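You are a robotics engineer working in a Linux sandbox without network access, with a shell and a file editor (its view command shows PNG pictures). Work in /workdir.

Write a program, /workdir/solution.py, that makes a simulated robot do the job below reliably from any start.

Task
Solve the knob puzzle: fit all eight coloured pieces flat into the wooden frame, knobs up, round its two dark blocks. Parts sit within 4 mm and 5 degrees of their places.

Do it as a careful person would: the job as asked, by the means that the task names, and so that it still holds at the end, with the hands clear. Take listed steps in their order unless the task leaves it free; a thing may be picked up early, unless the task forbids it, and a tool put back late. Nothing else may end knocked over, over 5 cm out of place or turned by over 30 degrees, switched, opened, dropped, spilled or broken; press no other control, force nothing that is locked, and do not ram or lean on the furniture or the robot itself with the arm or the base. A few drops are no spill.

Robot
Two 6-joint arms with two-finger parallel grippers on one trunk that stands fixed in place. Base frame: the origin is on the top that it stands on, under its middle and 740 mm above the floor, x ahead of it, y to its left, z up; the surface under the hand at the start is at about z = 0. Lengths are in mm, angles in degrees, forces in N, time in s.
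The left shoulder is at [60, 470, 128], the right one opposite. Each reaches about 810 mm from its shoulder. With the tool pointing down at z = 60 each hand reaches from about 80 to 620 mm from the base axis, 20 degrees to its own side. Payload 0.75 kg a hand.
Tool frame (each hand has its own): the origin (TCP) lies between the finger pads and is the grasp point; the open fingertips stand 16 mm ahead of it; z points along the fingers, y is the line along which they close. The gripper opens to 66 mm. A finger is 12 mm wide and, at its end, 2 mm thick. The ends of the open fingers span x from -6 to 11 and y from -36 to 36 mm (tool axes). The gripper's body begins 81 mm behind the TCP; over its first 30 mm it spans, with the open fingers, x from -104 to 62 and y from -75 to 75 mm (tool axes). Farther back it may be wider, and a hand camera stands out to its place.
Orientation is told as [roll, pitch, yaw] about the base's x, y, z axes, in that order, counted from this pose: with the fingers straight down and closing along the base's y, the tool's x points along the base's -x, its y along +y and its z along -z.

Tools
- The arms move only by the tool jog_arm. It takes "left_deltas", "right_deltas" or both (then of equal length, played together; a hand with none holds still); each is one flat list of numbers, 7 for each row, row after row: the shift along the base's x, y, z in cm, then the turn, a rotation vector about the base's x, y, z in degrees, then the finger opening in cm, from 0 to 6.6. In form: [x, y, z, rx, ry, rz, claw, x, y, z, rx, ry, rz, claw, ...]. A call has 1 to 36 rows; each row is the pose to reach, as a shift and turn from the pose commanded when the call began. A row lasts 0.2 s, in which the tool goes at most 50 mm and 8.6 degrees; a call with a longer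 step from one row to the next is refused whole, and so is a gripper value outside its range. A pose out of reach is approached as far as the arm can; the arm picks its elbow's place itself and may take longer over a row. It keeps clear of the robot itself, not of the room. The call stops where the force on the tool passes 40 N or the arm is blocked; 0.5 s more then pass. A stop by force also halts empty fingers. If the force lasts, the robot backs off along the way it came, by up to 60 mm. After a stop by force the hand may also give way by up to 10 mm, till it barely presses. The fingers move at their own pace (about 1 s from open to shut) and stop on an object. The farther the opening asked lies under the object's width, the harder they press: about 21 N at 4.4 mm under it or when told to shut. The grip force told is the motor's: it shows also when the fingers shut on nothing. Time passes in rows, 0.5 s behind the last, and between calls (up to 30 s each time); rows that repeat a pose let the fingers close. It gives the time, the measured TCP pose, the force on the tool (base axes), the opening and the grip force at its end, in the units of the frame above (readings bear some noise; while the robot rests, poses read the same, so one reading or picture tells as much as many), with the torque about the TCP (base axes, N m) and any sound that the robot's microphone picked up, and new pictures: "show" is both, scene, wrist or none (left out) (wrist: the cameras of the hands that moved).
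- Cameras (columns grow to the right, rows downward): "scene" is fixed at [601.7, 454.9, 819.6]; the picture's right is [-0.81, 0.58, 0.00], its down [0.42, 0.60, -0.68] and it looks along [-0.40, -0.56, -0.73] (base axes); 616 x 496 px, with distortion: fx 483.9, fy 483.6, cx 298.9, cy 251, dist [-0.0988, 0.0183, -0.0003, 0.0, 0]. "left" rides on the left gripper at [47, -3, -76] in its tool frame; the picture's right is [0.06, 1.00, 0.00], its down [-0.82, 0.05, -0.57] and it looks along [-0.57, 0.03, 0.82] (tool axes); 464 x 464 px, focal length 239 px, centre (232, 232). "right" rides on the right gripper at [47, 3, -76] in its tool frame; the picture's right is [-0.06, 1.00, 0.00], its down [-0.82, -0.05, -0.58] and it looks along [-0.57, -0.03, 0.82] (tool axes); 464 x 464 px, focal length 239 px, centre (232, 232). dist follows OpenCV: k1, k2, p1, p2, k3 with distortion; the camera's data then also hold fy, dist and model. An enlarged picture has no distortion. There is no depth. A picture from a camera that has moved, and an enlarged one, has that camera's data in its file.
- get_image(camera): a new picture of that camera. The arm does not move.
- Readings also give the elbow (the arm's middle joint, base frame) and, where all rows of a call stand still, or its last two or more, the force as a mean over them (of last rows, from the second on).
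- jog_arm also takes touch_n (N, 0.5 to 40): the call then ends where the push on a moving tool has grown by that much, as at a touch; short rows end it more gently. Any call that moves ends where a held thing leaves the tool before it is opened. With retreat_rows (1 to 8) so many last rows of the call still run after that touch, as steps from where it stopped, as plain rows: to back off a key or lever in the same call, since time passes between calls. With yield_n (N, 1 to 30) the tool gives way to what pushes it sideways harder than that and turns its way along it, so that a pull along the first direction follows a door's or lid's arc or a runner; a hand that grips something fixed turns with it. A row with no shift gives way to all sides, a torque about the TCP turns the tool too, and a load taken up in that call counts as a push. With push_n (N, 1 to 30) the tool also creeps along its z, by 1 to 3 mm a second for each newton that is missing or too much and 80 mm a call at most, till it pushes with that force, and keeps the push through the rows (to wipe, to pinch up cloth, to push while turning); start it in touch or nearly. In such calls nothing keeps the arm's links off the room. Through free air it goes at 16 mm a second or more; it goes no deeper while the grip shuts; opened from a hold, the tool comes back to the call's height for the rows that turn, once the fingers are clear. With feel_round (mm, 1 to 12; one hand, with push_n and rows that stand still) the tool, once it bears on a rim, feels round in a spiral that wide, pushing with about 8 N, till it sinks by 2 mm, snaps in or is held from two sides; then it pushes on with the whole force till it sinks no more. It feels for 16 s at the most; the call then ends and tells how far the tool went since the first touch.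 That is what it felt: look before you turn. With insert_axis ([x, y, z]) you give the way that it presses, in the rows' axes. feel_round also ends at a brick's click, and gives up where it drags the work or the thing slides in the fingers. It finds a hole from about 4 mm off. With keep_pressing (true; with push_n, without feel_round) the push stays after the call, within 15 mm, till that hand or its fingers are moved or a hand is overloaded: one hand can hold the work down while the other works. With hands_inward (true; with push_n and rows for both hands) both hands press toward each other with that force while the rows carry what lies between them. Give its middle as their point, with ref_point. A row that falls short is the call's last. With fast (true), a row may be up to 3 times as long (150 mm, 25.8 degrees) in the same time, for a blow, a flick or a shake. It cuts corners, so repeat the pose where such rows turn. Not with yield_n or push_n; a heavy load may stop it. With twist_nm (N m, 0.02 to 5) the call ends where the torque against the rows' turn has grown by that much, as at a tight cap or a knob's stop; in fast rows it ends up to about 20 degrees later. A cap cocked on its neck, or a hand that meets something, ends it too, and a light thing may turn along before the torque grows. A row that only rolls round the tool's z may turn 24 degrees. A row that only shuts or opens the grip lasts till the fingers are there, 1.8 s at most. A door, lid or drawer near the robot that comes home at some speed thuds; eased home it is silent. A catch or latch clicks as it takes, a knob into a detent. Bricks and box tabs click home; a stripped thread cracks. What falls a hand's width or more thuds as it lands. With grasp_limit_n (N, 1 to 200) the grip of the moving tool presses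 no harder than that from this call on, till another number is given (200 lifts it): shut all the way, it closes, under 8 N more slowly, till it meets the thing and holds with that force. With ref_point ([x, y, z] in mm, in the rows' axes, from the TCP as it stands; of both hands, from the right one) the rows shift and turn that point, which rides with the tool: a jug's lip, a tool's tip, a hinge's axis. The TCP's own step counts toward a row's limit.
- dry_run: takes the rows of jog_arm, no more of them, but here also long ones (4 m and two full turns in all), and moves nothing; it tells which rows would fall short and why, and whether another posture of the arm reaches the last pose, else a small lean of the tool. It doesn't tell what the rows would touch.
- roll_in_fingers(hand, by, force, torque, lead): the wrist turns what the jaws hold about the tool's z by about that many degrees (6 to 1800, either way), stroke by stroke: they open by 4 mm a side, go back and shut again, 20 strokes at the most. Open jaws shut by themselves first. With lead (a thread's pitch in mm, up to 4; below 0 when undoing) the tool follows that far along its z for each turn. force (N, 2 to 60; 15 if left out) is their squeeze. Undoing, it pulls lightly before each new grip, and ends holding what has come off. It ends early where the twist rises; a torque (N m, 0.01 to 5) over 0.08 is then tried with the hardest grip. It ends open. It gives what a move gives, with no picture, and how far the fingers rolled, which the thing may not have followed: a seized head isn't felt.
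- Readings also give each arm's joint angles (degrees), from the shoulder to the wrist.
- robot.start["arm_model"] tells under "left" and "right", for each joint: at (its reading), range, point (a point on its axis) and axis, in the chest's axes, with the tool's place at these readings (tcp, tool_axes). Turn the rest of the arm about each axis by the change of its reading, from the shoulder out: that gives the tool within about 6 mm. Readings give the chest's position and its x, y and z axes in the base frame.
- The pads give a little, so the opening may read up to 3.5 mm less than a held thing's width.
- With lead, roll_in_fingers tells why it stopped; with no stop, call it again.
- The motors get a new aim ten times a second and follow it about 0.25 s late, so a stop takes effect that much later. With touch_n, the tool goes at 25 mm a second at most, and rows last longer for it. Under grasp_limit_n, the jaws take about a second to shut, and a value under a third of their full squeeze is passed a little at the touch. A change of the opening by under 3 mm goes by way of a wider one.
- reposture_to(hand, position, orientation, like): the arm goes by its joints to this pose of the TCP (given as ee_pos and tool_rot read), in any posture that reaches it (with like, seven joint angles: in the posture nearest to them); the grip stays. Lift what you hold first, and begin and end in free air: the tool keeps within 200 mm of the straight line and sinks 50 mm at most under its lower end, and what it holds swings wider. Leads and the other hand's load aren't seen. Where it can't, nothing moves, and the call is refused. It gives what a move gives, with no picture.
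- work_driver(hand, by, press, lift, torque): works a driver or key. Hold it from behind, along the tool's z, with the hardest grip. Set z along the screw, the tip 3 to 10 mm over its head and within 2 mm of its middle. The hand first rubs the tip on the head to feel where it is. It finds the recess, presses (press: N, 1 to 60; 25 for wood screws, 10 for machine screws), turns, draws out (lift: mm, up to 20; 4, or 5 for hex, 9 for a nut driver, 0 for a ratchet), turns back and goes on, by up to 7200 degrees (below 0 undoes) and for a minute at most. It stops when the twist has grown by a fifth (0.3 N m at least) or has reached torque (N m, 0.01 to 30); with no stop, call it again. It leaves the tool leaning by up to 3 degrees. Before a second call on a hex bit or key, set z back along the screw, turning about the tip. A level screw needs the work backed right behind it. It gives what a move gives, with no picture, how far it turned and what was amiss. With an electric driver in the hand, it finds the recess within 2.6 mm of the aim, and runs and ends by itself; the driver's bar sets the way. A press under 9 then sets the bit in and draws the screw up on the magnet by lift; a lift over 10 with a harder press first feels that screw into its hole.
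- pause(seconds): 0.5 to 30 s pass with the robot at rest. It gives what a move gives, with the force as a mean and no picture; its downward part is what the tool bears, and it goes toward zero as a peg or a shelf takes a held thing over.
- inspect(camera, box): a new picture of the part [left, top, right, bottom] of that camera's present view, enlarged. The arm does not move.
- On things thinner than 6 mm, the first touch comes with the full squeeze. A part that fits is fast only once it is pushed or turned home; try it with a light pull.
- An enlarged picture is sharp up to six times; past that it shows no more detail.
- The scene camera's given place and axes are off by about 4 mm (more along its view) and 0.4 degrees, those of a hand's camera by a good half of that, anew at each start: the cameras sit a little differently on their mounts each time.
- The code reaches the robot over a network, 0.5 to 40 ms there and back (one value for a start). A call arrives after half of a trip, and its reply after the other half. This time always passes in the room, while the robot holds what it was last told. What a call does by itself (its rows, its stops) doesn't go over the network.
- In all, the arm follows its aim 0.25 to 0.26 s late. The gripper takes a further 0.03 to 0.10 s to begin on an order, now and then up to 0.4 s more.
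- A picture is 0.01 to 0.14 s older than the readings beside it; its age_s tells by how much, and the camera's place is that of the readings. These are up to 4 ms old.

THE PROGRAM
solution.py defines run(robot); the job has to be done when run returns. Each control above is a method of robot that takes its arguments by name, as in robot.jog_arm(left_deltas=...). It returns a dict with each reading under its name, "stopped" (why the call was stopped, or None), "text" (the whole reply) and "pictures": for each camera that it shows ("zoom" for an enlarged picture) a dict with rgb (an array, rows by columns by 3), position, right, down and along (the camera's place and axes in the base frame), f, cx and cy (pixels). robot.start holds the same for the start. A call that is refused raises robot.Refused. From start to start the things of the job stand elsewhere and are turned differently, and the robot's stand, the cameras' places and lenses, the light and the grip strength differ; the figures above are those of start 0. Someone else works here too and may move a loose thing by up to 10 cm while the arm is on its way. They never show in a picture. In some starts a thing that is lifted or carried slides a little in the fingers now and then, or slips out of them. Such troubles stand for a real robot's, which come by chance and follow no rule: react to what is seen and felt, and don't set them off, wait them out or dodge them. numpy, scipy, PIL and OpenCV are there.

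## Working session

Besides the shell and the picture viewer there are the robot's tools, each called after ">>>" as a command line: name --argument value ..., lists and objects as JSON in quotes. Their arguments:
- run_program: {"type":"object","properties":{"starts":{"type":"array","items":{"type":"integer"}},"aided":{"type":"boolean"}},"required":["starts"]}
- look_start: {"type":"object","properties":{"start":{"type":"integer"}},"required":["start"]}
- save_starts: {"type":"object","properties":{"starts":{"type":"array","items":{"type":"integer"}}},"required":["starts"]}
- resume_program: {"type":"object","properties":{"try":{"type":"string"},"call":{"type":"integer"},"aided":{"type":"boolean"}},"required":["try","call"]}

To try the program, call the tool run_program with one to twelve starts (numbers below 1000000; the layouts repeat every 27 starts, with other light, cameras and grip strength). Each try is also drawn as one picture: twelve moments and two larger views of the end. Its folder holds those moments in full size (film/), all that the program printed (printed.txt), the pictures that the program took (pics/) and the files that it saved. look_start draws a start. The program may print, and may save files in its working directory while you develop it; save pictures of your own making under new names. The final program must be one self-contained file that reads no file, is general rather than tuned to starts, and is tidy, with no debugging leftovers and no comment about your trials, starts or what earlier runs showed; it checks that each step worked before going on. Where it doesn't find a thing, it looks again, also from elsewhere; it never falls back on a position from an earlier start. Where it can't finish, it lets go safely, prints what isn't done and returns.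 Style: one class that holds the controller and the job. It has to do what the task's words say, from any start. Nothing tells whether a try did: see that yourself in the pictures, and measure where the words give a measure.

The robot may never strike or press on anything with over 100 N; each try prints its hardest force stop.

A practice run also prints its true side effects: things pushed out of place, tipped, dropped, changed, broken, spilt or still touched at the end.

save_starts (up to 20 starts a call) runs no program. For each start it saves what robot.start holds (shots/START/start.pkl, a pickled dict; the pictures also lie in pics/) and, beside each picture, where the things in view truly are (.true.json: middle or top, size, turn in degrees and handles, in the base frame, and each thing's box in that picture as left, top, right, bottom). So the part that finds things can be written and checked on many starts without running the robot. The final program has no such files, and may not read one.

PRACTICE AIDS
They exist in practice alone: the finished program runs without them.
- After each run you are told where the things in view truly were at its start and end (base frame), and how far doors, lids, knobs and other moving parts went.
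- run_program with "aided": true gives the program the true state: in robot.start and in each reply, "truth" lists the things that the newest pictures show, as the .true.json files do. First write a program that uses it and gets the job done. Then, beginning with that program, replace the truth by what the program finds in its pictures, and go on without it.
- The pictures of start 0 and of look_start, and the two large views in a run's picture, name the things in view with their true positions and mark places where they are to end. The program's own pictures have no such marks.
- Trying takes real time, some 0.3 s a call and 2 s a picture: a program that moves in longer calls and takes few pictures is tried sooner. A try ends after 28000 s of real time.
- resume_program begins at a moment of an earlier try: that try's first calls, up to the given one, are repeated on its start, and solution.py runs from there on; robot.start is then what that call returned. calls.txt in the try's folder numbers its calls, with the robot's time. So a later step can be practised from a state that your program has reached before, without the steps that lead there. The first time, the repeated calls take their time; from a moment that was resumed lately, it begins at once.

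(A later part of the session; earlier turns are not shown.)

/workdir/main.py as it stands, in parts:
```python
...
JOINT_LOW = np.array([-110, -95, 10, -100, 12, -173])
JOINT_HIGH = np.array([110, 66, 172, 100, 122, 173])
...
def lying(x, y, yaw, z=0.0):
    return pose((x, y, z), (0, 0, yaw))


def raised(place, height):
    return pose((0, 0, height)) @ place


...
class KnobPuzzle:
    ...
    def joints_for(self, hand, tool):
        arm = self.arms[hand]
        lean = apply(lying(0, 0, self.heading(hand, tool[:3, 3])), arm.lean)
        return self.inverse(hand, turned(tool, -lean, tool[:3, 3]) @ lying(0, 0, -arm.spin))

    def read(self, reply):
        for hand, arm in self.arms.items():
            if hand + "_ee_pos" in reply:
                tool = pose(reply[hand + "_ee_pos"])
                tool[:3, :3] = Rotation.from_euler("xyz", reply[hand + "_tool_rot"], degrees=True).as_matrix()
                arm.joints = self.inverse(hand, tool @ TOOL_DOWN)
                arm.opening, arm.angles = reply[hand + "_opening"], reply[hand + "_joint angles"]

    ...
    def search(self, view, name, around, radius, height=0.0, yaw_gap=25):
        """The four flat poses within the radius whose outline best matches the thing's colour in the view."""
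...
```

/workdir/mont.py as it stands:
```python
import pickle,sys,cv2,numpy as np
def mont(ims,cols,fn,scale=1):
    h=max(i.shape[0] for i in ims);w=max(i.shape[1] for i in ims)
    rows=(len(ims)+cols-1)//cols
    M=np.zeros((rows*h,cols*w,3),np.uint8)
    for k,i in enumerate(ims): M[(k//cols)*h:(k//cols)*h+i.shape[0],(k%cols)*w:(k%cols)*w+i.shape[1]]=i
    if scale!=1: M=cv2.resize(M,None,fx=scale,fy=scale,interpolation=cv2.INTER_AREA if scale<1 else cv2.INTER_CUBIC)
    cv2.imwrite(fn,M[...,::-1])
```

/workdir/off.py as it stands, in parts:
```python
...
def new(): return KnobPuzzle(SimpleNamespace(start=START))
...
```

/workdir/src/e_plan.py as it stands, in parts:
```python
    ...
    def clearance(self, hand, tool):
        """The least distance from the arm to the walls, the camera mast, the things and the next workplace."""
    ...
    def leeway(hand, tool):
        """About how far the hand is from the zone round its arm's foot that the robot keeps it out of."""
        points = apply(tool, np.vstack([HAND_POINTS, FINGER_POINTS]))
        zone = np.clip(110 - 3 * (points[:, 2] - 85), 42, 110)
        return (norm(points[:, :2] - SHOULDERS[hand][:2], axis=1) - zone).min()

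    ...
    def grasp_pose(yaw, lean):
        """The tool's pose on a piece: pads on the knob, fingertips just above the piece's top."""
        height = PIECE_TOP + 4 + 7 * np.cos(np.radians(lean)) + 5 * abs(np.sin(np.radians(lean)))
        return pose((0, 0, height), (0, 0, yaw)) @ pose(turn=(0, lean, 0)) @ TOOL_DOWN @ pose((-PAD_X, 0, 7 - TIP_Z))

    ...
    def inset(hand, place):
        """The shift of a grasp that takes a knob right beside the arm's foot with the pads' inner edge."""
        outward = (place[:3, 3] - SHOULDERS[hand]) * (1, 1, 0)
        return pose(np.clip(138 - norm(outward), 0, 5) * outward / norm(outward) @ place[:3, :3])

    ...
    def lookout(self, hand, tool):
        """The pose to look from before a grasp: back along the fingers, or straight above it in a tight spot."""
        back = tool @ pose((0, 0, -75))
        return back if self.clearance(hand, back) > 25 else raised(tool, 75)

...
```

```bash
cd /workdir; cat > t42.py <<'E'
from off import *
p=new(); p.walls={0:644,1:700}; p.extent=np.array([480,570,16.]); p.places={}
place=lying(134.5,-570.5,-3)
print('leeway/wall gap (true) for tool, lookout; rows yaw, cols lean')
leans=(-42,-36,-29,-22,-15,-8,0,8,15,22,29,36,42)
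print('    ',*[f'{l:>11d}' for l in leans])
for yaw in range(0,360,12):
    row=[]
    for lean in leans:
        t=place@p.inset('right',place)@p.grasp_pose(yaw,lean); j=p.joints_for('right',t)
        ok=min((j-JOINT_LOW).min(),(JOINT_HIGH-j).min())>0
        lw=min(p.leeway('right',x) for x in (t,raised(t,62),p.lookout('right',t))); cl=min(p.clearance('right',x) for x in (t,raised(t,62)))+20
        row.append(f'{lw:5.0f}/{cl:<4.0f} ' if ok and lw>-22 and cl>0 else '     .     ')
    if any('/' in r for r in row): print(f'{yaw:4d}',*row)
E
python3 t42.py; grep -h "PLAN purple" runs/*_start{14,41,68,230,257,284}/dev.txt | wc -l; for d in runs/02[6-9]_start{41,68} runs/03*_start{230,257,284}; do [ -f $d/dev.txt ] && echo $d && grep -E "PLAN purple|check_grip purple" $d/dev.txt | head -8 | cut -c1-70; done
```

```text
leeway/wall gap (true) for tool, lookout; rows yaw, cols lean
             -42         -36         -29         -22         -15          -8           0           8          15          22          29          36          42
   0      .           .           .           .           .           .           .           .           .        -19/47      -12/47      -12/46      -12/42   
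  12      .           .           .           .           .           .           .           .           .           .           .        -18/57      -18/42   
  84      .           .           .        -19/18         .           .           .           .           .           .           .           .           .     
  96      .           .           .         -8/21      -15/42      -22/51         .           .           .           .           .           .           .     
 108      .           .           .          5/17       -3/40      -13/51      -20/63         .           .           .           .           .           .     
 120      .           .           .           .           .        -15/53         .           .           .           .           .           .           .     
 144      .           .           .           .          1/40      -17/48         .           .           .           .           .           .           .     
 156     5/19        5/23        6/28       -1/33       -8/39      -15/45         .           .           .           .           .           .           .     
 168    -3/31       -3/33       -5/35      -13/38      -20/42         .           .           .           .           .           .           .           .     
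 180   -11/46      -10/46      -17/47         .           .           .           .           .           .           .           .           .           .     
 192   -17/53      -22/57         .           .           .           .           .           .           .           .           .           .           .     
 288      .           .           .           .           .           .        -11/2          .           .           .           .           .           .     
 300      .           .           .           .           .           .         -3/6          .           .           .           .           .           .     
 312      .           .           .           .           .           .         -3/15        5/2          .           .           .           .           .     
 324      .           .           .           .           .           .         -4/29        4/19       10/11       14/4          .           .           .     
 336      .           .           .           .           .           .        -17/47       -9/40       -2/34        5/29        4/25        4/21        4/17   
 348      .           .           .           .           .           .           .        -21/44      -14/40       -7/37       -4/34       -4/31       -5/29   
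50
runs/026_start41
 418 PLAN purple right 108 lean -15 True 13.6 cpu5
 434     check_grip purple [139.6 -572.6 0.9 y-6.6 t0.9] sh0.96 n54 sc
 440     check_grip purple [363.3 -223.2 52.9 y-33.5 t15.6] sh0.31 n19
 451     check_grip purple [340.4 -496.1 57.5 y18.8 t0.3] sh0.14 n8 sc
 658 PLAN purple right 180 lean 0 True 0.7 cpu6
 675     check_grip purple [351.4 -511.6 2.1 y15.6 t0.1] sh0.82 n47 sc
 682     check_grip purple [371.5 -226.7 59.0 y-37.7 t0.1] sh0.98 n57 
 685     check_grip purple [371.0 -226.6 51.6 y-37.8 t0.3] sh0.97 n56 
runs/027_start68
 364 PLAN purple right 144 lean -22 False 15.6 cpu6
 382     check_grip purple [135.3 -572.1 -0.1 y-4.6 t0.7] sh0.85 n55 s
 535 PLAN purple right 72 lean 0 True 0.7 cpu8
 553     check_grip purple [358.7 -502.8 1.9 y71.2 t0.5] sh0.98 n56 sc
 559     check_grip purple [369.8 -225.6 59.5 y-36.6 t0.4] sh0.96 n55 
 562     check_grip purple [370.0 -226.0 51.1 y-36.9 t0.2] sh0.93 n53 
 565     check_grip purple [370.1 -226.2 31.5 y-37.0 t0.3] sh0.95 n56 
 577     check_grip purple [370.8 -226.6 14.9 y-37.2 t0.8] sh1.00 n56 
runs/030_start230
 561 PLAN purple right 108 lean -15 False 17.6 cpu6
 577     check_grip purple [137.7 -572.7 0.3 y-4.2 t0.9] sh0.98 n55 sc
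 594 PLAN purple right 108 lean 0 True 0.7 cpu6
 612     check_grip purple [338.8 -500.6 0.9 y18.3 t0.5] sh1.00 n61 sc
 618     check_grip purple [367.8 -227.9 57.8 y-36.2 t0.4] sh1.00 n62 
 621     check_grip purple [370.4 -226.4 50.7 y-36.2 t0.2] sh1.00 n62 
 624     check_grip purple [371.1 -227.3 31.5 y-36.4 t0.2] sh1.00 n62 
 635     check_grip purple [371.3 -226.7 11.1 y-36.9 t1.0] sh1.00 n62 
runs/037_start257
 359 PLAN purple right 336 lean 0 False 16.1 cpu5
 367 PLAN purple right 144 lean -15 False 14.5 cpu5
 396 PLAN purple right 144 lean -15 False 16.0 cpu6
 423 PLAN purple right 336 lean 0 False 16.8 cpu5
 436 PLAN purple right 108 lean -15 False 18.4 cpu5
 452     check_grip purple [137.9 -572.9 1.2 y-4.5 t0.7] sh0.96 n55 sc
 470 PLAN purple right 192 lean 0 True 0.7 cpu5
 488     check_grip purple [336.3 -495.2 2.2 y21.5 t0.2] sh0.95 n52 sc
runs/037_start284
 347 PLAN purple right 144 lean -15 False 13.2 cpu6
 356 PLAN purple right 144 lean -15 False 14.0 cpu6
 370 PLAN purple right 144 lean -22 False 15.4 cpu6
 386     check_grip purple [135.7 -571.9 0.1 y-4.4 t0.5] sh0.85 n55 sc
 405 PLAN purple right 192 lean 0 True 0.7 cpu5
 423     check_grip purple [339.2 -528.4 1.7 y59.0 t0.1] sh1.00 n55 sc
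 430     check_grip purple [370.2 -227.6 66.3 y-35.8 t0.7] sh1.00 n56 
 433     check_grip purple [370.6 -227.2 51.8 y-36.3 t0.3] sh0.96 n54 
```

```bash
cd /workdir; cat > t43.py <<'E'
import glob,re,numpy as np
R=[]
for f in sorted(glob.glob('runs/02[5-9]_*/dev.txt')+glob.glob('runs/03[0-37]_*/dev.txt')):
    T=open(f).read()
    a=re.search(r'locate scene frame \[(\S+) (\S+) .*TRUE\[\s*(\S+)\s+(\S+)',T); o=re.search(r'OVERVIEW \[(\S+) (\S+) .*(\{.*\})',T)
    if not(a and o): continue
    s=np.array(a.groups(),float); h=np.array(o.groups()[:2],float); W=eval(o.group(3))
    if np.hypot(*(s[:2]-h))>30: continue
    for ax,w in W.items():
        true=min((640,690,740) if ax==0 else (600,650,700),key=lambda t:abs(t-w)); sg=1 if ax==0 else -1
        R.append((ax,w-true,w-true+sg*(h[ax]-s[ax]),w-true+sg*(s[2+ax]-s[ax])))
        if abs(R[-1][1])>11 or abs(R[-1][2])>11: print(f,R[-1])
R=np.array(R)
for ax in (0,1):
    r=R[R[:,0]==ax,1:]; print(ax,len(r),'mean',r.mean(0).round(1),'sd',r.std(0).round(1),'min',r.min(0).round(0),'max',r.max(0).round(0))
E
python3 t43.py
```

```text
runs/026_start0/dev.txt (1, -12, np.float64(-18.19999999999999), np.float64(-11.0))
runs/026_start17/dev.txt (1, -16, np.float64(-12.199999999999989), np.float64(-10.599999999999994))
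runs/026_start23/dev.txt (1, -6, np.float64(-13.0), np.float64(-7.400000000000006))
runs/026_start6/dev.txt (0, 18, np.float64(6.600000000000023), np.float64(8.100000000000023))
runs/027_start15/dev.txt (1, 20, np.float64(5.399999999999977), np.float64(2.8999999999999773))
runs/027_start16/dev.txt (1, -16, np.float64(-10.199999999999989), np.float64(-11.099999999999994))
runs/027_start20/dev.txt (0, 16, np.float64(0.19999999999998863), np.float64(2.0))
runs/027_start20/dev.txt (1, -18, np.float64(-18.400000000000006), np.float64(-15.400000000000006))
runs/027_start22/dev.txt (0, 12, np.float64(8.099999999999966), np.float64(7.899999999999977))
runs/027_start25/dev.txt (1, -14, np.float64(-17.69999999999999), np.float64(-11.199999999999989))
runs/029_start217/dev.txt (1, 14, np.float64(0.5999999999999943), np.float64(3.5))
runs/029_start218/dev.txt (1, -14, np.float64(-11.800000000000011), np.float64(-11.5))
runs/029_start220/dev.txt (0, 16, np.float64(8.199999999999989), np.float64(8.800000000000011))
runs/029_start221/dev.txt (1, -28, np.float64(-25.400000000000006), np.float64(-19.5))
runs/029_start222/dev.txt (0, 20, np.float64(7.099999999999966), np.float64(8.699999999999989))
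runs/029_start223/dev.txt (0, 22, np.float64(13.399999999999977), np.float64(15.199999999999989))
runs/029_start225/dev.txt (1, -28, np.float64(-16.099999999999966), np.float64(-11.899999999999977))
runs/029_start226/dev.txt (0, 4, np.float64(13.900000000000091), np.float64(6.2000000000000455))
runs/030_start228/dev.txt (1, -18, np.float64(-5.199999999999989), np.float64(-10.0))
runs/030_start232/dev.txt (0, 26, np.float64(11.699999999999989), np.float64(14.800000000000011))
runs/031_start228/dev.txt (1, -18, np.float64(-5.300000000000011), np.float64(-10.0))
runs/031_start237/dev.txt (1, -14, np.float64(-3.5), np.float64(-6.600000000000023))
runs/031_start238/dev.txt (1, -24, np.float64(-10.5), np.float64(-15.099999999999994))
runs/032_start228/dev.txt (1, -18, np.float64(-5.100000000000023), np.float64(-10.0))
runs/032_start238/dev.txt (1, -24, np.float64(-10.400000000000006), np.float64(-15.0))
runs/032_start239/dev.txt (0, 22, np.float64(10.400000000000034), np.float64(15.600000000000023))
runs/032_start240/dev.txt (0, 14, np.float64(10.0), np.float64(6.699999999999989))
runs/033_start245/dev.txt (1, -24, np.float64(-11.600000000000023), np.float64(-11.0))
runs/033_start246/dev.txt (1, -10, np.float64(-11.5), np.float64(-5.099999999999994))
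runs/033_start248/dev.txt (1, 6, np.float64(-12.299999999999983), np.float64(-6.199999999999989))
runs/033_start250/dev.txt (0, 18, np.float64(13.700000000000045), np.float64(15.600000000000023))
runs/033_start251/dev.txt (1, -12, np.float64(-9.799999999999983), np.float64(-10.199999999999989))
runs/037_start221/dev.txt (1, -28, np.float64(-25.69999999999999), np.float64(-19.5))
runs/037_start254/dev.txt (0, 12, np.float64(8.699999999999932), np.float64(7.2999999999999545))
runs/037_start255/dev.txt (0, 12, np.float64(9.700000000000045), np.float64(7.600000000000023))
runs/037_start260/dev.txt (1, -12, np.float64(-7.599999999999994), np.float64(-7.0))
runs/037_start284/dev.txt (1, 16, np.float64(0.2999999999999545), np.float64(2.3999999999999773))
0 67 mean [6.4 4.6 5.7] sd [7.1 5.  4.4] min [-10.  -9.  -4.] max [26. 14. 16.]
1 64 mean [-6.3 -6.8 -5.6] sd [10.5  6.2  5.1] min [-28. -26. -20.] max [20.  5.  4.]
```

```bash
cd /workdir && cat build.sh && wc -l src/*.py && cat src/e_plan.py
```

```text
cd /workdir && cat src/a_head.py src/b_models.py src/c_arm.py src/d_vision.py src/e_plan.py src/f_job.py > main.py && python3 -c "import main"
  120 src/a_head.py
   76 src/b_models.py
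  176 src/c_arm.py
  367 src/d_vision.py
  200 src/e_plan.py
  411 src/f_job.py
 1350 total
    # ------------------------------------------------------------------ planning

    def middle_of(self, name):
        return apply(self.places[name], (*self.models[name].middle, 0))

    def slot_of(self, name):
        return self.places["frame"] @ self.models[name].slot

    def on_frame(self, name):
        """Whether a loose piece may lie on the frame or in it."""
        local = apply(inv(self.places["frame"]), self.middle_of(name))
        return (abs(local[:2]) < np.add(FRAME_OUTER, 20)).all()

    def wall(self, axis):
        """How far the room surely extends ahead (axis 0) or to the right (axis 1)."""
        return max(self.walls.get(axis, 0) - 20, self.extent[axis])

    def clearance(self, hand, tool):
        """The least distance from the arm to the walls, the camera mast, the things and the next workplace."""
        points, joints = apply(tool, HAND_POINTS), self.joints_for(hand, tool)
        x, y, z = points.T
        gaps = [self.wall(0) - x, self.wall(1) + y, np.hypot(x + 10, y) - np.where(z < 110, 55, 30),
                z - np.where(y > 60, 35, 12), np.maximum(400 - x, self.extent[2] + 120 - y)]
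        for name in self.places:
            aside = norm(points[:, :2] - self.middle_of(name)[:2], axis=1) - self.models[name].radius
            gaps.append(np.maximum(aside, z - (40 if name == "frame" else KNOB_TOP)))
        upper_arm = apply(pose(SHOULDERS[hand], (0, 0, joints[0])) @ pose(turn=(0, joints[1], 0)), UPPER_ARM_POINTS)
        return min(np.min(gaps), self.wall(1) + 5 + upper_arm[:, 1].min())

    @staticmethod
    def leeway(hand, tool):
        """About how far the hand is from the zone round its arm's foot that the robot keeps it out of."""
        points = apply(tool, np.vstack([HAND_POINTS, FINGER_POINTS]))
        zone = np.clip(110 - 3 * (points[:, 2] - 85), 42, 110)
        return (norm(points[:, :2] - SHOULDERS[hand][:2], axis=1) - zone).min()

    def way_out(self, hand, name, place):
        """The shift that draws a piece at this place out from under the overhang of an arm's foot."""
        corners = apply(place, self.models[name].solids) - SHOULDERS[hand]
        depth = max(0, FOOT_RADIUS - norm(corners[..., :2], axis=-1).min())
        return apply(lying(0, 0, self.heading(hand, place[:3, 3])), (depth, 0, 0))

    def strain(self, hand, tool):
        """How awkward a pose is for an arm: 0 is at ease, infinite is out of bounds."""
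        joints = self.joints_for(hand, tool)
        span = norm(tool[:3, 3] - HAND_LENGTH * tool[:3, 2] - SHOULDERS[hand])
        room = min((joints - JOINT_LOW).min(), (JOINT_HIGH - joints).min())
        if span > 599 or room < 0:
            return np.inf
        clear, leeway = self.clearance(hand, tool), self.leeway(hand, tool)
        if clear < 5 or leeway < -20:
            return np.inf
        return max(0, span - 555) / 25 + max(0, 10 - room) / 12 + max(0, 40 - clear) / 15 + max(0, 20 - leeway) / 8

    def reachable(self, hand, tools):
        """Whether the robot itself finds a path through these poses free."""
        picked = tools[::-1][::len(tools) // 30 + 1][::-1]
        rows = self.rows(hand, [self.forward(hand, self.joints_for(hand, tool)) for tool in picked])
        return "fall short" not in self.robot.dry_run(**{hand + "_deltas": rows})["text"]

    def can_reach(self, hand, tool):
        """Whether the robot itself lets the hand come down to this pose."""
        return self.reachable(hand, self.leg(hand, self.tool(hand), raised(tool, 90), 60, arc=True) + [tool])

    def routes(self, hand, start, goal, step):
        """Paths between two raised poses: straight, round the shoulder, or turning where there is room."""
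        yield self.leg(hand, start, goal, step)
        yield self.leg(hand, start, goal, step, arc=True)
        for x, y in ((360, 200), (280, 250), (400, 330)):
            hub = np.array([x, -y if hand == "right" else y - 120, max(start[2, 3], goal[2, 3])])
            stops = [start, self.swung(hand, start, hub), self.swung(hand, goal, hub), goal]
            yield [tool for a, b in zip(stops, stops[1:]) for tool in self.leg(hand, a, b, step)]

    def swung(self, hand, place, position):
        """The pose moved to a position and turned along with the arm's direction."""
        turn = self.heading(hand, position) - self.heading(hand, place[:3, 3])
        return pose(position, (0, 0, turn)) @ pose(-place[:3, 3]) @ place

    def travel(self, hand, goal):
        """Go to a raised pose by the easiest free route."""
        arm, start = self.arms[hand], self.tool(hand)
        options = []
        for path in self.routes(hand, start, goal, 28 if arm.held else 40):
            joints = np.array([self.joints_for(hand, tool) for tool in path])
            outside = np.maximum(JOINT_LOW - joints, joints - JOINT_HIGH).max()
            cramped = 40 - min(min(self.clearance(hand, tool), self.leeway(hand, tool) + 15) for tool in path)
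            cost = max(0, cramped) + 10 * max(0, outside - 3) + len(path) / 10
            if arm.held:
                cost += 5 * max(norm(self.way_out(hand, arm.held, tool @ arm.grip)) for tool in path)
            options.append((cost, path, joints))
        for _, path, joints in sorted(options, key=FIRST):
            if self.reachable(hand, path):
                return self.follow(hand, joints)
        raise RuntimeError(f"the {hand} hand has no free route")

    @staticmethod
    def grasp_pose(yaw, lean):
        """The tool's pose on a piece: pads on the knob, fingertips just above the piece's top."""
        height = PIECE_TOP + 4 + 7 * np.cos(np.radians(lean)) + 5 * abs(np.sin(np.radians(lean)))
        return pose((0, 0, height), (0, 0, yaw)) @ pose(turn=(0, lean, 0)) @ TOOL_DOWN @ pose((-PAD_X, 0, 7 - TIP_Z))

    @staticmethod
    def inset(hand, place):
        """The shift of a grasp that takes a knob right beside the arm's foot with the pads' inner edge."""
        outward = (place[:3, 3] - SHOULDERS[hand]) * (1, 1, 0)
        return pose(np.clip(138 - norm(outward), 0, 5) * outward / norm(outward) @ place[:3, :3])

    def blur(self, name, grasp):
        """How loosely the hand camera would see a piece against its slot when it is held with this grasp."""
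        arm, slot = self.arms["right"], self.models[name].slot
        others = {"frame": np.eye(4), name: raised(slot, HOVER), **self.seated}
        view = SimpleNamespace(arm=arm, opening=2 * KNOB_RADIUS, pose=others[name] @ grasp @ arm.mount,
                               size=np.array([464, 464]), focal=np.full(2, 240.0), centre=np.full(2, 232.0))
        variance = 0
        for thing, origin in (("frame", slot[:3, 3]), (name, np.zeros(3))):
            _, pairs, normals, _ = self.outline(view, thing, others[thing], others)
            slopes = self.sensitivity(view, others[thing] @ pose(origin), pairs[:, 0] - origin, normals)
            spread = np.diag(inv(slopes.T @ slopes + np.diag([0.2, 0.2, 0.5, 4, 4, 0.5])))
            variance += spread @ (1, 1, 0, 0, 0, 0.5)
        return np.sqrt(variance)

    def lookout(self, hand, tool):
        """The pose to look from before a grasp: back along the fingers, or straight above it in a tight spot."""
        back = tool @ pose((0, 0, -75))
        return back if self.clearance(hand, back) > 25 else raised(tool, 75)

    def effort(self, hand, place, grasp):
        """How awkward it is to take or leave a piece at this place with this grasp."""
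        tool, worst = place @ grasp, 0
        for stop in (tool, raised(tool, CARRY_HEIGHT), self.lookout(hand, tool)):
            if np.isfinite(worst):
                worst = max(worst, self.strain(hand, stop))
        return 2 * worst

    def dislike(self, name, hand, yaw, lean):
        """The cost of a grasp for its lean, and for being like one that has failed."""
        failures = sum(other[:2] == (name, hand) and abs(wrap(other[2] - yaw)) < 40 for other in self.setbacks)
        return abs(lean) / (16 if lean > 0 else 10) + 1.5 * failures

    def insertions(self, name):
        """The grasps with which the right hand can put a piece into its slot, easiest first: cost, yaw, lean."""
        options = sorted((self.effort("right", self.slot_of(name), self.grasp_pose(yaw, lean))
                          + 1.5 * self.dislike(name, "right", yaw, lean), yaw, lean)
                         for yaw, lean in itertools.product(GRASP_YAWS, GRASP_LEANS))
        if np.isinf(options[0][0]):
            raise RuntimeError(f"the {name} piece's slot is out of reach")
        return sorted((cost + min(6.0, 3 * self.blur(name, self.grasp_pose(yaw, lean))), yaw, lean)
                      for cost, yaw, lean in options if cost < options[0][0] + 7)

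    def plan_grasp(self, name):
        """The best hand and grasp for a piece, and whether the piece can then go straight into the frame."""
        place, insertions = self.places[name], self.insertions(name)
        squarely = not self.inset("right", place)[:3, 3].any()
        options = [(cost, "right", yaw, lean, True) for cost, yaw, lean in insertions if squarely]
        options += [(insertions[0][0] + (5 if hand == "right" else 6) + self.dislike(name, hand, yaw, lean),
                     hand, yaw, lean, False)
                    for hand, yaw, lean in itertools.product(self.arms, GRASP_YAWS, GRASP_LEANS)]
        plans, lifted = [], raised(pose(self.way_out("right", name, place)) @ place, CARRY_HEIGHT)
        for cost, hand, yaw, lean, direct in options:
            grasp = self.inset(hand, place) @ self.grasp_pose(yaw, lean)
            cost += self.effort(hand, place, grasp) + 6 * abs((place @ grasp)[2, 1])
            if np.isfinite(cost) and np.isfinite(self.strain(hand, lifted @ grasp)):
                plans.append(SimpleNamespace(hand=hand, yaw=yaw, grasp=grasp, direct=direct, cost=cost))
        if not plans:
            raise RuntimeError(f"the {name} piece is out of reach")
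        plans.sort(key=lambda plan: plan.cost)
        for plan in plans[:80]:
            self.park(OTHER[plan.hand])
            stops = [place, self.slot_of(name)] if plan.direct else [place]
            if all(self.can_reach(plan.hand, stop @ plan.grasp) for stop in stops):
                return plan
        return plans[0]

    def free_spot(self, hand):
        """A place on the bare table for the held piece, from which the right hand best takes it to its slot."""
        arm, model = self.arms[hand], self.models[self.arms[hand].held]
        now, spots = self.held_at(hand), []
        for x, y in itertools.product(range(130, int(self.wall(0)) - 60, 20),
                                      range(int(min(40, self.extent[2])), 60 - int(self.wall(1)), -20)):
            middle, out = np.array([x, y, 0.0]), norm((x, y) - SHOULDERS["right"][:2])
            gap = min(norm(middle - self.middle_of(other)) - self.models[other].radius for other in self.places)
            if gap > model.radius + 12 and out > 180:
                spot = levelled(self.swung(hand, now, middle))
                cost = (max(0, 100 - gap) / 25 + max(0, out - 500, 280 - out) / 25 + norm(middle - now[:3, 3]) / 300
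                        + max(0, x + 170 - self.wall(0), 170 - y - self.wall(1)) / 25)
                spots.append((cost + min(12, self.effort(hand, spot @ pose((*-model.middle, 0)), inv(arm.grip))),
                              cost, spot))
        insertions, options = self.insertions(arm.held)[:12], []
        for _, cost, spot in sorted(spots, key=FIRST)[:12]:
            for turn in range(-180, 180, 20):
                place = spot @ lying(0, 0, turn) @ pose((*-model.middle, 0))
                total = cost + abs(turn) / 200 + self.effort(hand, place, inv(arm.grip))
                if np.isfinite(total):
                    onward = min(more + self.effort("right", place, self.grasp_pose(yaw, lean))
                                 for more, yaw, lean in insertions)
                    options.append((total + min(onward, insertions[0][0] + 7), place))
        if not options:
            raise RuntimeError("there is no free spot on the table")
        return min(options, key=FIRST)[1]
```

```bash
cd /workdir && cat src/a_head.py src/f_job.py
```

```text
"""Fit the eight pieces of a knob puzzle into their wooden frame.

Lengths are in mm, angles in degrees, and poses are 4 x 4 matrices in the base frame.
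A piece's origin lies in its underside below the knob, the frame's in the middle of its underside.
"""
import itertools
from operator import itemgetter
from types import SimpleNamespace

import cv2
import numpy as np
from numpy.linalg import inv, norm
from scipy.spatial.transform import Rotation

# The only tiling of the frame, seen from above. Capitals mark the cells that carry a knob.
TILING = """
    purple orange ORANGE orange blue   yellow yellow
    PURPLE purple orange blue   blue   YELLOW yellow
    purple white  orange BLUE   pink   pink   yellow
    purple WHITE  white  blue   block  PINK   pink
    green  block  white  white  red    pink   red
    green  green  GREEN  green  red    RED    red
"""
PIECES = ("red", "pink", "yellow", "blue", "orange", "purple", "white", "green")
CELL = 20.0
PIECE_HALF, PIECE_TOP, BEVEL = 9.5, 12.0, 1.5
KNOB_RADIUS, KNOB_TOP = 6.5, 32.0
FRAME_OUTER, FRAME_INNER = (85.7, 75.7), (70.6, 60.6)
FRAME_FLOOR, FRAME_TOP, BLOCK_HALF = 10.0, 18.0, 9.6
SEATED_TOP = FRAME_FLOOR + PIECE_TOP

# Hue, hue tolerance, least and greatest saturation, with the table's colour taken as grey.
TINTS = {
    "red": (2.4, 9, 0.45, 2), "orange": (20, 6, 0.63, 2), "yellow": (43, 7, 0.6, 2),
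    "green": (123, 35, 0.22, 2), "blue": (214, 25, 0.25, 2), "purple": (276, 25, 0.22, 2),
    "pink": (343, 10, 0.35, 2), "frame": (29.5, 8, 0.28, 0.66),
}

SHOULDERS = {"left": np.array([60.0, 470.0, 128.0]), "right": np.array([60.0, -470.0, 128.0])}
OTHER = {"left": "right", "right": "left"}
UPPER_ARM, FOREARM, HAND_LENGTH, ELBOW_BEND = 305.9, 300.0, 200.0, 11.2
JOINT_LOW = np.array([-110, -95, 10, -100, 12, -173])
JOINT_HIGH = np.array([110, 66, 172, 100, 122, 173])
TOOL_DOWN = np.diag([-1.0, 1.0, -1.0, 1.0])
PAD_X, TIP_Z, TIP_CORNER = 3.0, 16.0, (7.9, 0.5)
WIDE, NARROW, SHUT = 6.6, 3.2, 0.0

# An arm's foot overhangs the table: within this radius, a piece is lifted no higher than this.
FOOT_RADIUS, FOOT_HEADROOM = 124.0, 20.0

# Outermost points of the gripper's body with its two cameras and of the open fingers, in tool axes.
HAND_POINTS = np.array([(x, side * y, z) for side in (-1, 1) for x, y, z in (
    (18, 75, -80), (-18, 75, -80), (18, 75, -104), (-18, 75, -104), (56, 15, -66), (64, 15, -85),
    (-60, 20, -110), (-100, 26, -96), (-118, 26, -120), (-100, 26, -145), (30, 32, -200), (-30, 32, -200))])
FINGER_POINTS = np.array([(x, side * y, z) for side in (-1, 0, 1)
                          for x, y, z in ((4, 42, 14), (26, 59, -44), (-26, 59, -44))])
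UPPER_ARM_POINTS = np.array([(-15, -35, 305), (-15, 35, 305)])

HAND_ZOOM = (82, 0, 382, 300)
OVERLOOKS = ((25, -50, -172), (25, 50, -172))
GRASP_YAWS, GRASP_LEANS = range(0, 360, 12), (0, 8, -8, 15, -15, 22, -22, 29, -29, 36, -36, 42, -42)

# Heights of a piece's underside over the table and over the frame's floor, and of the empty tool.
CARRY_HEIGHT, APPROACH, HOVER, TRAVEL_HEIGHT = 62.0, 56.0, 14.5, 105.0
PARKING = {"left": (240.0, 380.0, 240.0), "right": (300.0, -400.0, 260.0)}
ROUNDS = 30
LOOKOUTS = (("right", 200, -150), ("left", 250, 110), ("right", 400, -300),
            ("right", 260, -410), ("left", 400, 60), ("right", 140, -260))
FIRST = itemgetter(0)


def pose(position=(0, 0, 0), turn=(0, 0, 0)):
    """The pose with this position and this rotation vector."""
    result = np.eye(4)
    result[:3, :3] = cv2.Rodrigues(np.radians(np.array(turn, float)))[0]
    result[:3, 3] = position
    return result


def lying(x, y, yaw, z=0.0):
    return pose((x, y, z), (0, 0, yaw))


def raised(place, height):
    return pose((0, 0, height)) @ place


def turned(place, turn, about):
    """The pose after a turn about a point, both in the base frame."""
    return pose(about, turn) @ pose(-np.asarray(about, float)) @ place


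def apply(place, points):
    return np.asarray(points, float) @ place[:3, :3].T + place[:3, 3]


def turn_of(place):
    return Rotation.from_matrix(place[:3, :3]).as_rotvec(degrees=True)


def yaw_of(place):
    return np.degrees(np.arctan2(place[1, 0] - place[0, 1], place[0, 0] + place[1, 1]))


def tilt_of(place):
    return np.degrees(np.arccos(np.clip(place[2, 2], -1, 1)))


def levelled(place):
    return lying(*place[:2, 3], yaw_of(place), place[2, 3])


def wrap(angle):
    return (angle + 180) % 360 - 180


def ramp(value):
    """A soft step from 0 to 1 round zero."""
    return np.clip(value + 0.5, 0, 1)

    # ------------------------------------------------------------------ looking round

    def remember(self, name, place):
        """Note where a thing lies; the free part of the table is at least that large."""
        self.places[name] = place
        self.last_seen[name] = self.middle_of(name)
        (x, y, _), margin = self.middle_of(name), 90 if name == "frame" else 40
        self.extent = np.maximum(self.extent, (x + margin, margin - y, y))

    def rise(self, hand):
        """Back a hand out of the things on the table."""
        tool = self.tool(hand)
        if tool[2, 3] < TRAVEL_HEIGHT - 20:
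            self.move(hand, tool @ pose((0, 0, (tool[2, 3] - TRAVEL_HEIGHT) / -tool[2, 2])), 20)

    def park(self, hand):
        """Raise a hand and take it out of the way."""
        if not self.arms[hand].parked:
            self.rise(hand)
            self.travel(hand, self.upright(hand, PARKING[hand]))
            self.anchor(hand)
            self.arms[hand].parked = True

    def upright(self, hand, position):
        """The tool pointing down at this position, with the wrist unturned."""
        return pose(position, (0, 0, self.heading(hand, np.array(position)))) @ TOOL_DOWN

    def go_to(self, hand, goal):
        """Take the open hand to a raised pose, with the other one out of the way."""
        self.park(OTHER[hand])
        self.rise(hand)
        self.set_claw(hand, WIDE)
        self.travel(hand, goal)

    def look_from(self, hand, goal):
        """A picture from a hand at this pose, which also corrects its camera's place."""
        self.go_to(hand, goal)
        view = self.view(hand)
        self.find_mount(view)
        return view

    def scan(self, view, names):
        """Look for these things all over a view, and return those that were not found."""
        missing = []
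        for name in names:
            for guess in self.search(view, name, np.array([360.0, -240.0]), 420, yaw_gap=180):
                middle = apply(guess, (*self.models[name].middle, 0))
                fit = self.locate(self.zoom(view, guess, self.models[name]), name, middle, 30)
                if fit:
                    self.remember(name, levelled(fit.place))
                    break
            else:
                missing.append(name)
        return missing

    def search_table(self, names):
        """Look for these things from several places, with the hand cameras and past the moved arms."""
        for hand, x, y in LOOKOUTS:
            goal = self.upright(hand, (x, y, 250))
            if names and np.isfinite(self.strain(hand, goal)):
                names = self.scan(self.look_from(hand, goal), names)
                names = self.scan(self.view("scene"), names)

    def unseated(self):
        return [name for name in PIECES if name not in self.seated]

    def survey(self):
        """Find the frame and the loose pieces afresh, with the arms out of the way."""
        for hand in self.arms:
            self.park(hand)
        view = self.view("scene")
        self.find_walls(view)
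        self.places = {}
        if "frame" in self.scan(view, ["frame"] + self.unseated()):
            self.search_table(["frame"])
        if "frame" not in self.places:
            raise RuntimeError("the frame is not to be seen")

    def in_frame(self, but=None):
        """The poses of the frame and of the pieces seated in it."""
        frame = self.places["frame"]
        return {"frame": frame, **{name: frame @ seat for name, seat in self.seated.items() if name != but}}

    def level_on(self, view, frame):
        """Correct the right wrist's readings so that the frame lies level, and note where the frame then is."""
        arm, seen = self.arms["right"], inv(view.pose) @ frame
        arm.lean += apply(lying(0, 0, -self.heading("right", self.tool("right")[:3, 3])),
                          turn_of(levelled(frame) @ inv(frame)))
        view.pose = self.tool("right") @ arm.mount
        self.places["frame"] = view.pose @ seen

    def frame_view(self, stop):
        """An enlarged view of the frame from the right hand at this pose, which also corrects the wrist's readings."""
        arm, frame, view = self.arms["right"], self.places["frame"], self.look_from("right", stop)
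        fit = self.locate(view, "frame", frame[:2, 3], 130)
        if not fit or norm((fit.place - frame)[:2, 3]) > 40:
            raise RuntimeError("the frame is not where it was")
        view = self.zoom(view, fit.place, self.models["frame"])
        fit = self.fit([view], "frame", fit.place, (5, 5, 5, 2, 2, 2), reaches=(3, 2, 1))
        spin = wrap(yaw_of(frame) - yaw_of(fit.place))
        if arm.tilt_doubt > 1 and abs(spin) < 10:
            arm.spin -= spin
        arm.tilt_doubt = 0.6
        self.level_on(view, fit.place)
        return view

    def overlooks(self, position):
        """Two poses from which the right hand best looks down at a position; none if it is out of reach."""
        now, options = yaw_of(self.tool("right") @ TOOL_DOWN), [(np.inf, [])]
        for turn, lean in itertools.product(range(-180, 180, 20), (0, 12, -12, 24, -24)):
            middle = lying(*position[:2], now + turn) @ pose(turn=(0, lean, 0)) @ TOOL_DOWN
            stops = [middle @ pose(offset) for offset in OVERLOOKS]
            strain = max(self.strain("right", stop) for stop in stops)
            options.append((abs(lean) / 10 + abs(turn) / 200 + strain, stops))
        return min(options, key=FIRST)[1]

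    def overview(self):
        """Measure the frame and the pieces in it from two places above it."""
        views, from_frame = [], []
        for stop in self.overlooks(self.middle_of("frame")):
            views.append(self.frame_view(stop))
            from_frame.append(inv(self.places["frame"]) @ views[-1].pose)
        if not views:
            raise RuntimeError("the frame is out of reach")
        for view, camera in zip(views, from_frame):
            view.pose = self.places["frame"] @ camera
        self.audit(views)

    def out_of_slot(self, name, place):
        """How far the cells of a piece at this place lie beside their slot, and above it, at the most."""
        cells = np.c_[self.models[name].cells, np.zeros(5)]
        offsets = apply(inv(self.slot_of(name)) @ place, cells) - cells
        return norm(offsets[:, :2], axis=1).max(), offsets[:, 2].max()

    def seat_of(self, views, name):
        """A piece's pose in the frame if the views show it flat in its slot, else None."""
        others = self.in_frame(but=name)
        flat = self.fit(views, name, self.slot_of(name), (2, 2, 0.05, 0.05, 0.05, 2), others, (3, 2, 1))
        free = self.fit(views, name, flat.place, (4, 4, 6, 6, 6, 3), others, (4, 3, 2, 1))
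        lifted = self.out_of_slot(name, free.place)[1] > 3.5 and free.score > 1.4 * flat.score
        if flat.share > 0.7 and self.out_of_slot(name, flat.place)[0] < 3.2 and not lifted:
            return inv(self.places["frame"]) @ flat.place
        return None

    def audit(self, views):
        """Tell from views of the frame which pieces are seated, and where others lie on it.

        While a loose piece lies on the frame, it may hide those that were confirmed before; they are judged later.
        """
        seats = {name: self.seat_of(views, name) for name in PIECES if name not in self.places or self.on_frame(name)}
        self.places = {name: place for name, place in self.places.items() if name not in seats}
        for name in sorted(seats, key=lambda name: name in self.confirmed):
            covered = any(self.on_frame(other) for other in PIECES if other in self.places)
            if seats[name] is not None:
                self.seated[name] = seats[name]
                self.confirmed.add(name)
            elif not (covered and name in self.confirmed):
                self.seated.pop(name, None)
                self.confirmed.discard(name)
                place = self.locate_fallen(views, name, self.middle_of("frame"))
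                if place is not None:
                    self.remember(name, place)

    def examine(self, name):
        """Look from two places at where a piece last was, to find it however it lies."""
        if name in self.last_seen:
            views = [self.look_from("right", stop) for stop in self.overlooks(self.last_seen[name])]
            place = self.locate_fallen(views, name, self.last_seen[name])
            if place is not None:
                self.remember(name, place)
        if name not in self.places:
            raise RuntimeError(f"the {name} piece is not to be seen")

    # ------------------------------------------------------------------ handling a piece

    def pick(self, name, plan):
        """Grip a piece by its knob and lift it. False if it lay elsewhere than planned."""
        hand, arm = plan.hand, self.arms[plan.hand]
        planned, middle = self.places[name], self.middle_of(name)
        heights, others = ((0, FRAME_FLOOR, SEATED_TOP), self.in_frame()) if self.on_frame(name) else ((0,), None)
        view = self.look_from(hand, self.lookout(hand, planned @ plan.grasp))
        fit = self.locate(view, name, middle, 120, heights, others)
        if not fit:
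            raise RuntimeError(f"the {name} piece is not where it was")
        self.remember(name, fit.place)
        change = inv(planned) @ fit.place
        if (norm(change[:2, 3]) > 35 or abs(yaw_of(change)) > 20 or np.isinf(self.effort(hand, fit.place, plan.grasp))
                or not self.can_reach(hand, fit.place @ plan.grasp)):
            return False
        arm.claw = NARROW
        for gap in (32, 14):
            goal = fit.place @ plan.grasp @ pose((0, 0, -gap))
            self.move(hand, goal)
            self.settle(hand, goal, (0, 0, 0), 2.0)
            view = self.view(hand, HAND_ZOOM)
            tilt = self.tilt_doubt(view)
            guess, tilt = (levelled(fit.place), tilt) if tilt_of(fit.place) < 2.5 + tilt else (fit.place, 5)
            fit = self.refit([view], name, guess, (8, 8, 5, tilt, tilt, 5), others)
            if fit.share < 0.5:
                raise RuntimeError(f"the {name} piece was lost from sight")
            self.remember(name, fit.place)
        self.move(hand, fit.place @ plan.grasp)
        self.settle(hand, fit.place @ plan.grasp, (0, 0, 0), 1.2)
        self.set_claw(hand, SHUT)
        arm.held, arm.grasp, arm.grip = name, plan.grasp, inv(self.tool(hand)) @ self.places.pop(name)
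        self.lift(hand, levelled(fit.place), others)
        return True

    def lift(self, hand, place, others):
        """Check the grip on the piece at this place and raise it, drawing it out from under the arm's foot first."""
        arm = self.arms[hand]
        way_out = self.way_out(hand, arm.held, place)
        arm.origin = pose(way_out) @ raised(place, CARRY_HEIGHT) @ arm.grasp
        self.check_grip(hand, self.view(hand, HAND_ZOOM), others)
        self.move(hand, raised(self.tool(hand), FOOT_HEADROOM), 8)
        if way_out.any():
            self.move(hand, pose(way_out) @ self.tool(hand), 8)
        self.move(hand, arm.origin, 15)

    def holds(self, hand):
        return self.arms[hand].held and 6 < self.arms[hand].opening < 16

    def held_at(self, hand):
        return self.tool(hand) @ self.arms[hand].grip

    def feel_grip(self, hand):
        if not self.holds(hand):
            raise RuntimeError(f"the {self.arms[hand].held} piece's knob is not between the fingers")

    def check_grip(self, hand, view, others=None):
        """Measure how the held piece sits in the fingers."""
        arm = self.arms[hand]
        self.feel_grip(hand)
        fit = self.refit([view], arm.held, self.held_at(hand), (2, 2, 0.7, 0.7, 0.7, 3), others)
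        grip = inv(self.tool(hand)) @ fit.place
        if fit.share < 0.5 or tilt_of(grip @ arm.grasp) > 10:
            raise RuntimeError(f"the {arm.held} piece is not seen upright in the fingers")
        arm.grip = grip

    def lower(self, hand, place, start, end, lag=4.0):
        """Lower the held piece in short steps from one height over a place to another, or until it lags behind."""
        arm = self.arms[hand]
        point = apply(arm.grip, (*self.models[arm.held].middle, 0))
        for aim in np.linspace(start, end, int((start - end) / 2.8) + 2)[1:]:
            self.trim(hand, raised(place, aim) @ inv(arm.grip), point, learn=False)
            if apply(self.tool(hand), point)[2] - place[2, 3] > aim + lag:
                return

    def release(self, hand):
        """Stop pressing, open the fingers and draw them back from the knob."""
        arm = self.arms[hand]
        self.follow(hand, [arm.joints], learn=False)
        self.set_claw(hand, NARROW)
        if arm.held:
            self.last_seen[arm.held], arm.held = self.held_at(hand)[:3, 3], None
        self.move(hand, self.tool(hand) @ pose((0, 0, -30)))

    def put_down(self, hand):
        """Set the held piece on a free spot of the table."""
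        arm, spot = self.arms[hand], self.free_spot(hand)
        self.travel(hand, raised(spot, CARRY_HEIGHT) @ inv(arm.grip))
        self.feel_grip(hand)
        self.move(hand, raised(spot, 14) @ inv(arm.grip), learn=False)
        self.lower(hand, spot, 14, -20)
        self.remember(arm.held, levelled(self.held_at(hand)))
        self.release(hand)

    def sight(self, name, first=False):
        """Look at the held piece and at the frame below it. Return the slot's pose."""
        view = self.view("right")
        self.check_grip("right", view, self.in_frame())
        tilt = self.tilt_doubt(view)
        doubt, reaches = (((8, 8, 5, tilt, tilt, 3), (9, 6, 4, 2.5, 1.5, 1)) if first
                          else ((3, 3, 1.5, 0.3, 0.3, 1), (4, 2.5, 1.5, 1)))
        fit = self.fit([view], "frame", levelled(self.places["frame"]), doubt, {name: self.held_at("right")}, reaches)
        if fit.share < 0.55 or fit.doubt[:2].max() > 1:
            raise RuntimeError("the frame is not where it was")
        self.level_on(view, fit.place)
        return self.slot_of(name)

    def line_up(self, slot, height, tolerance):
        """Bring the held piece to this height over its slot."""
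        arm = self.arms["right"]
        goal = raised(slot, height) @ inv(arm.grip)
        if np.isinf(self.strain("right", goal)):
            raise RuntimeError(f"the {arm.held} piece has slid too far in the fingers")
        self.move("right", goal, 8)
        self.settle("right", goal, apply(arm.grip, (*self.models[arm.held].middle, 0)), tolerance)

    def insert(self, name):
        """Carry the held piece over its slot, line it up by sight, lower it, and let go once it is seen to be in."""
        arm = self.arms["right"]
        self.travel("right", raised(self.slot_of(name), APPROACH) @ inv(arm.grip))
        self.line_up(self.sight(name, first=True), APPROACH - 16, 1.2)
        self.line_up(self.sight(name), HOVER + 5, 1.0)
        for _ in range(3):
            slot, height = self.sight(name), HOVER
            self.line_up(slot, height, 0.5)
            for lag in (4.0, 6.5):
                self.lower("right", slot, height, 2.5 - lag, lag)
                slot = self.sight(name)
                aside, height = self.out_of_slot(name, self.held_at("right"))
                if height < 5:
                    self.release("right")
                    self.seated[name] = self.models[name].slot
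                    return
                if aside > 2 or tilt_of(self.held_at("right")) > 2.5:
                    break
            lift = HOVER + 5 - (self.held_at("right") - slot)[2, 3]
            self.move("right", raised(self.tool("right"), lift), 8, learn=False)
        raise RuntimeError(f"the {name} piece does not go in")

    def topple(self, name):
        """Push a piece that stands on its edge over onto its underside, with the tips of the shut fingers."""
        place = self.places[name]
        if tilt_of(place) > 120:
            raise RuntimeError(f"the {name} piece lies upside down")
        faces = apply(place, np.c_[self.models[name].cells, np.full(5, PIECE_TOP)])
        touch = self.upright("right", faces[faces[:, 2].argmax()] + (0, 0, TIP_Z + 2))
        start, end = (pose((*gap * place[:2, 2], 0)) @ touch for gap in (32, -22))
        if np.isinf(self.strain("right", start) + self.strain("right", end)):
            raise RuntimeError(f"the {name} piece stands on its edge out of reach")
        self.go_to("right", raised(start, 60))
        self.set_claw("right", SHUT)
        self.move("right", start)
        self.settle("right", start, (0, 0, 0), 2.0)
        self.move("right", end, 4, learn=False)
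        self.survey()

    def handle(self, name):
        """Bring a piece into its slot, by way of a free spot on the table where one grasp will not do."""
        self.tries[name] += 1
        if self.tries[name] > 1 or name not in self.places or tilt_of(self.places[name]) > 1:
            self.examine(name)
        if tilt_of(self.places[name]) > 65:
            return self.topple(name)
        for _ in range(6):
            plan = self.plan_grasp(name)
            self.setbacks.append((name, plan.hand, plan.yaw))
            if self.pick(name, plan):
                if plan.direct:
                    return self.insert(name)
                self.put_down(plan.hand)
                self.setbacks.pop()

    # ------------------------------------------------------------------ the job

    def urgency(self, name):
        """Pieces on the frame come first, from the top down; awkward, far and unseen ones come last."""
        if name not in self.places:
            return -2 - self.tries[name]
        far = norm(self.middle_of(name) - SHOULDERS["right"]) > 580
        above = 3 + self.middle_of(name)[2] / 8 if self.on_frame(name) else 0
        return above - 0.5 * far - self.tries[name]

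    def advance(self):
        """Check the frame, then seat one more piece. True once all of them are seen to be seated."""
        self.overview()
        if not self.unseated():
            return True
        self.search_table([name for name in self.unseated() if name not in self.places])
        self.handle(max(self.unseated(), key=self.urgency))
        return False

    def let_go(self, hand):
        """Empty a hand where it is, setting down what it holds."""
        arm = self.arms[hand]
        if self.holds(hand):
            place = levelled(self.held_at(hand))
            self.lower(hand, place, 0, -20 - place[2, 3])
        if arm.held or arm.claw == SHUT:
            self.release(hand)

    def recover(self):
        """After a failed step, put a held piece back on the table and look at everything anew."""
        for hand, arm in self.arms.items():
            origin, arm.origin, arm.bias = arm.origin, None, np.zeros(6)
            if self.holds(hand) and origin is not None:
                self.move(hand, raised(self.tool(hand), max(0, (origin - self.tool(hand))[2, 3] + 10)))
                self.travel(hand, origin)
                self.scan(self.view("scene"), list(self.places))
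                self.put_down(hand)
            self.let_go(hand)
        self.survey()

    def solve(self):
        """Seat the pieces one by one, starting over from a fresh look whenever a step fails."""
        fresh, done = False, False
        for _ in range(ROUNDS):
            try:
                if not fresh:
                    self.recover()
                fresh, done = True, self.advance()
            except Exception as failure:
                print(f"Looking again, since {failure}.")
                fresh = False
            if done:
                break
        for hand, step in itertools.product(self.arms, (self.let_go, self.park)):
            try:
                step(hand)
            except Exception as failure:
                print(f"Not done: clearing the {hand} hand, since {failure}.")
        if done:
            print("All eight pieces are seated.")
        else:
            print("Not done: " + (", ".join(f"seating {name}" for name in self.unseated()) or "the last check") + ".")


def run(robot):
    KnobPuzzle(robot).solve()
```

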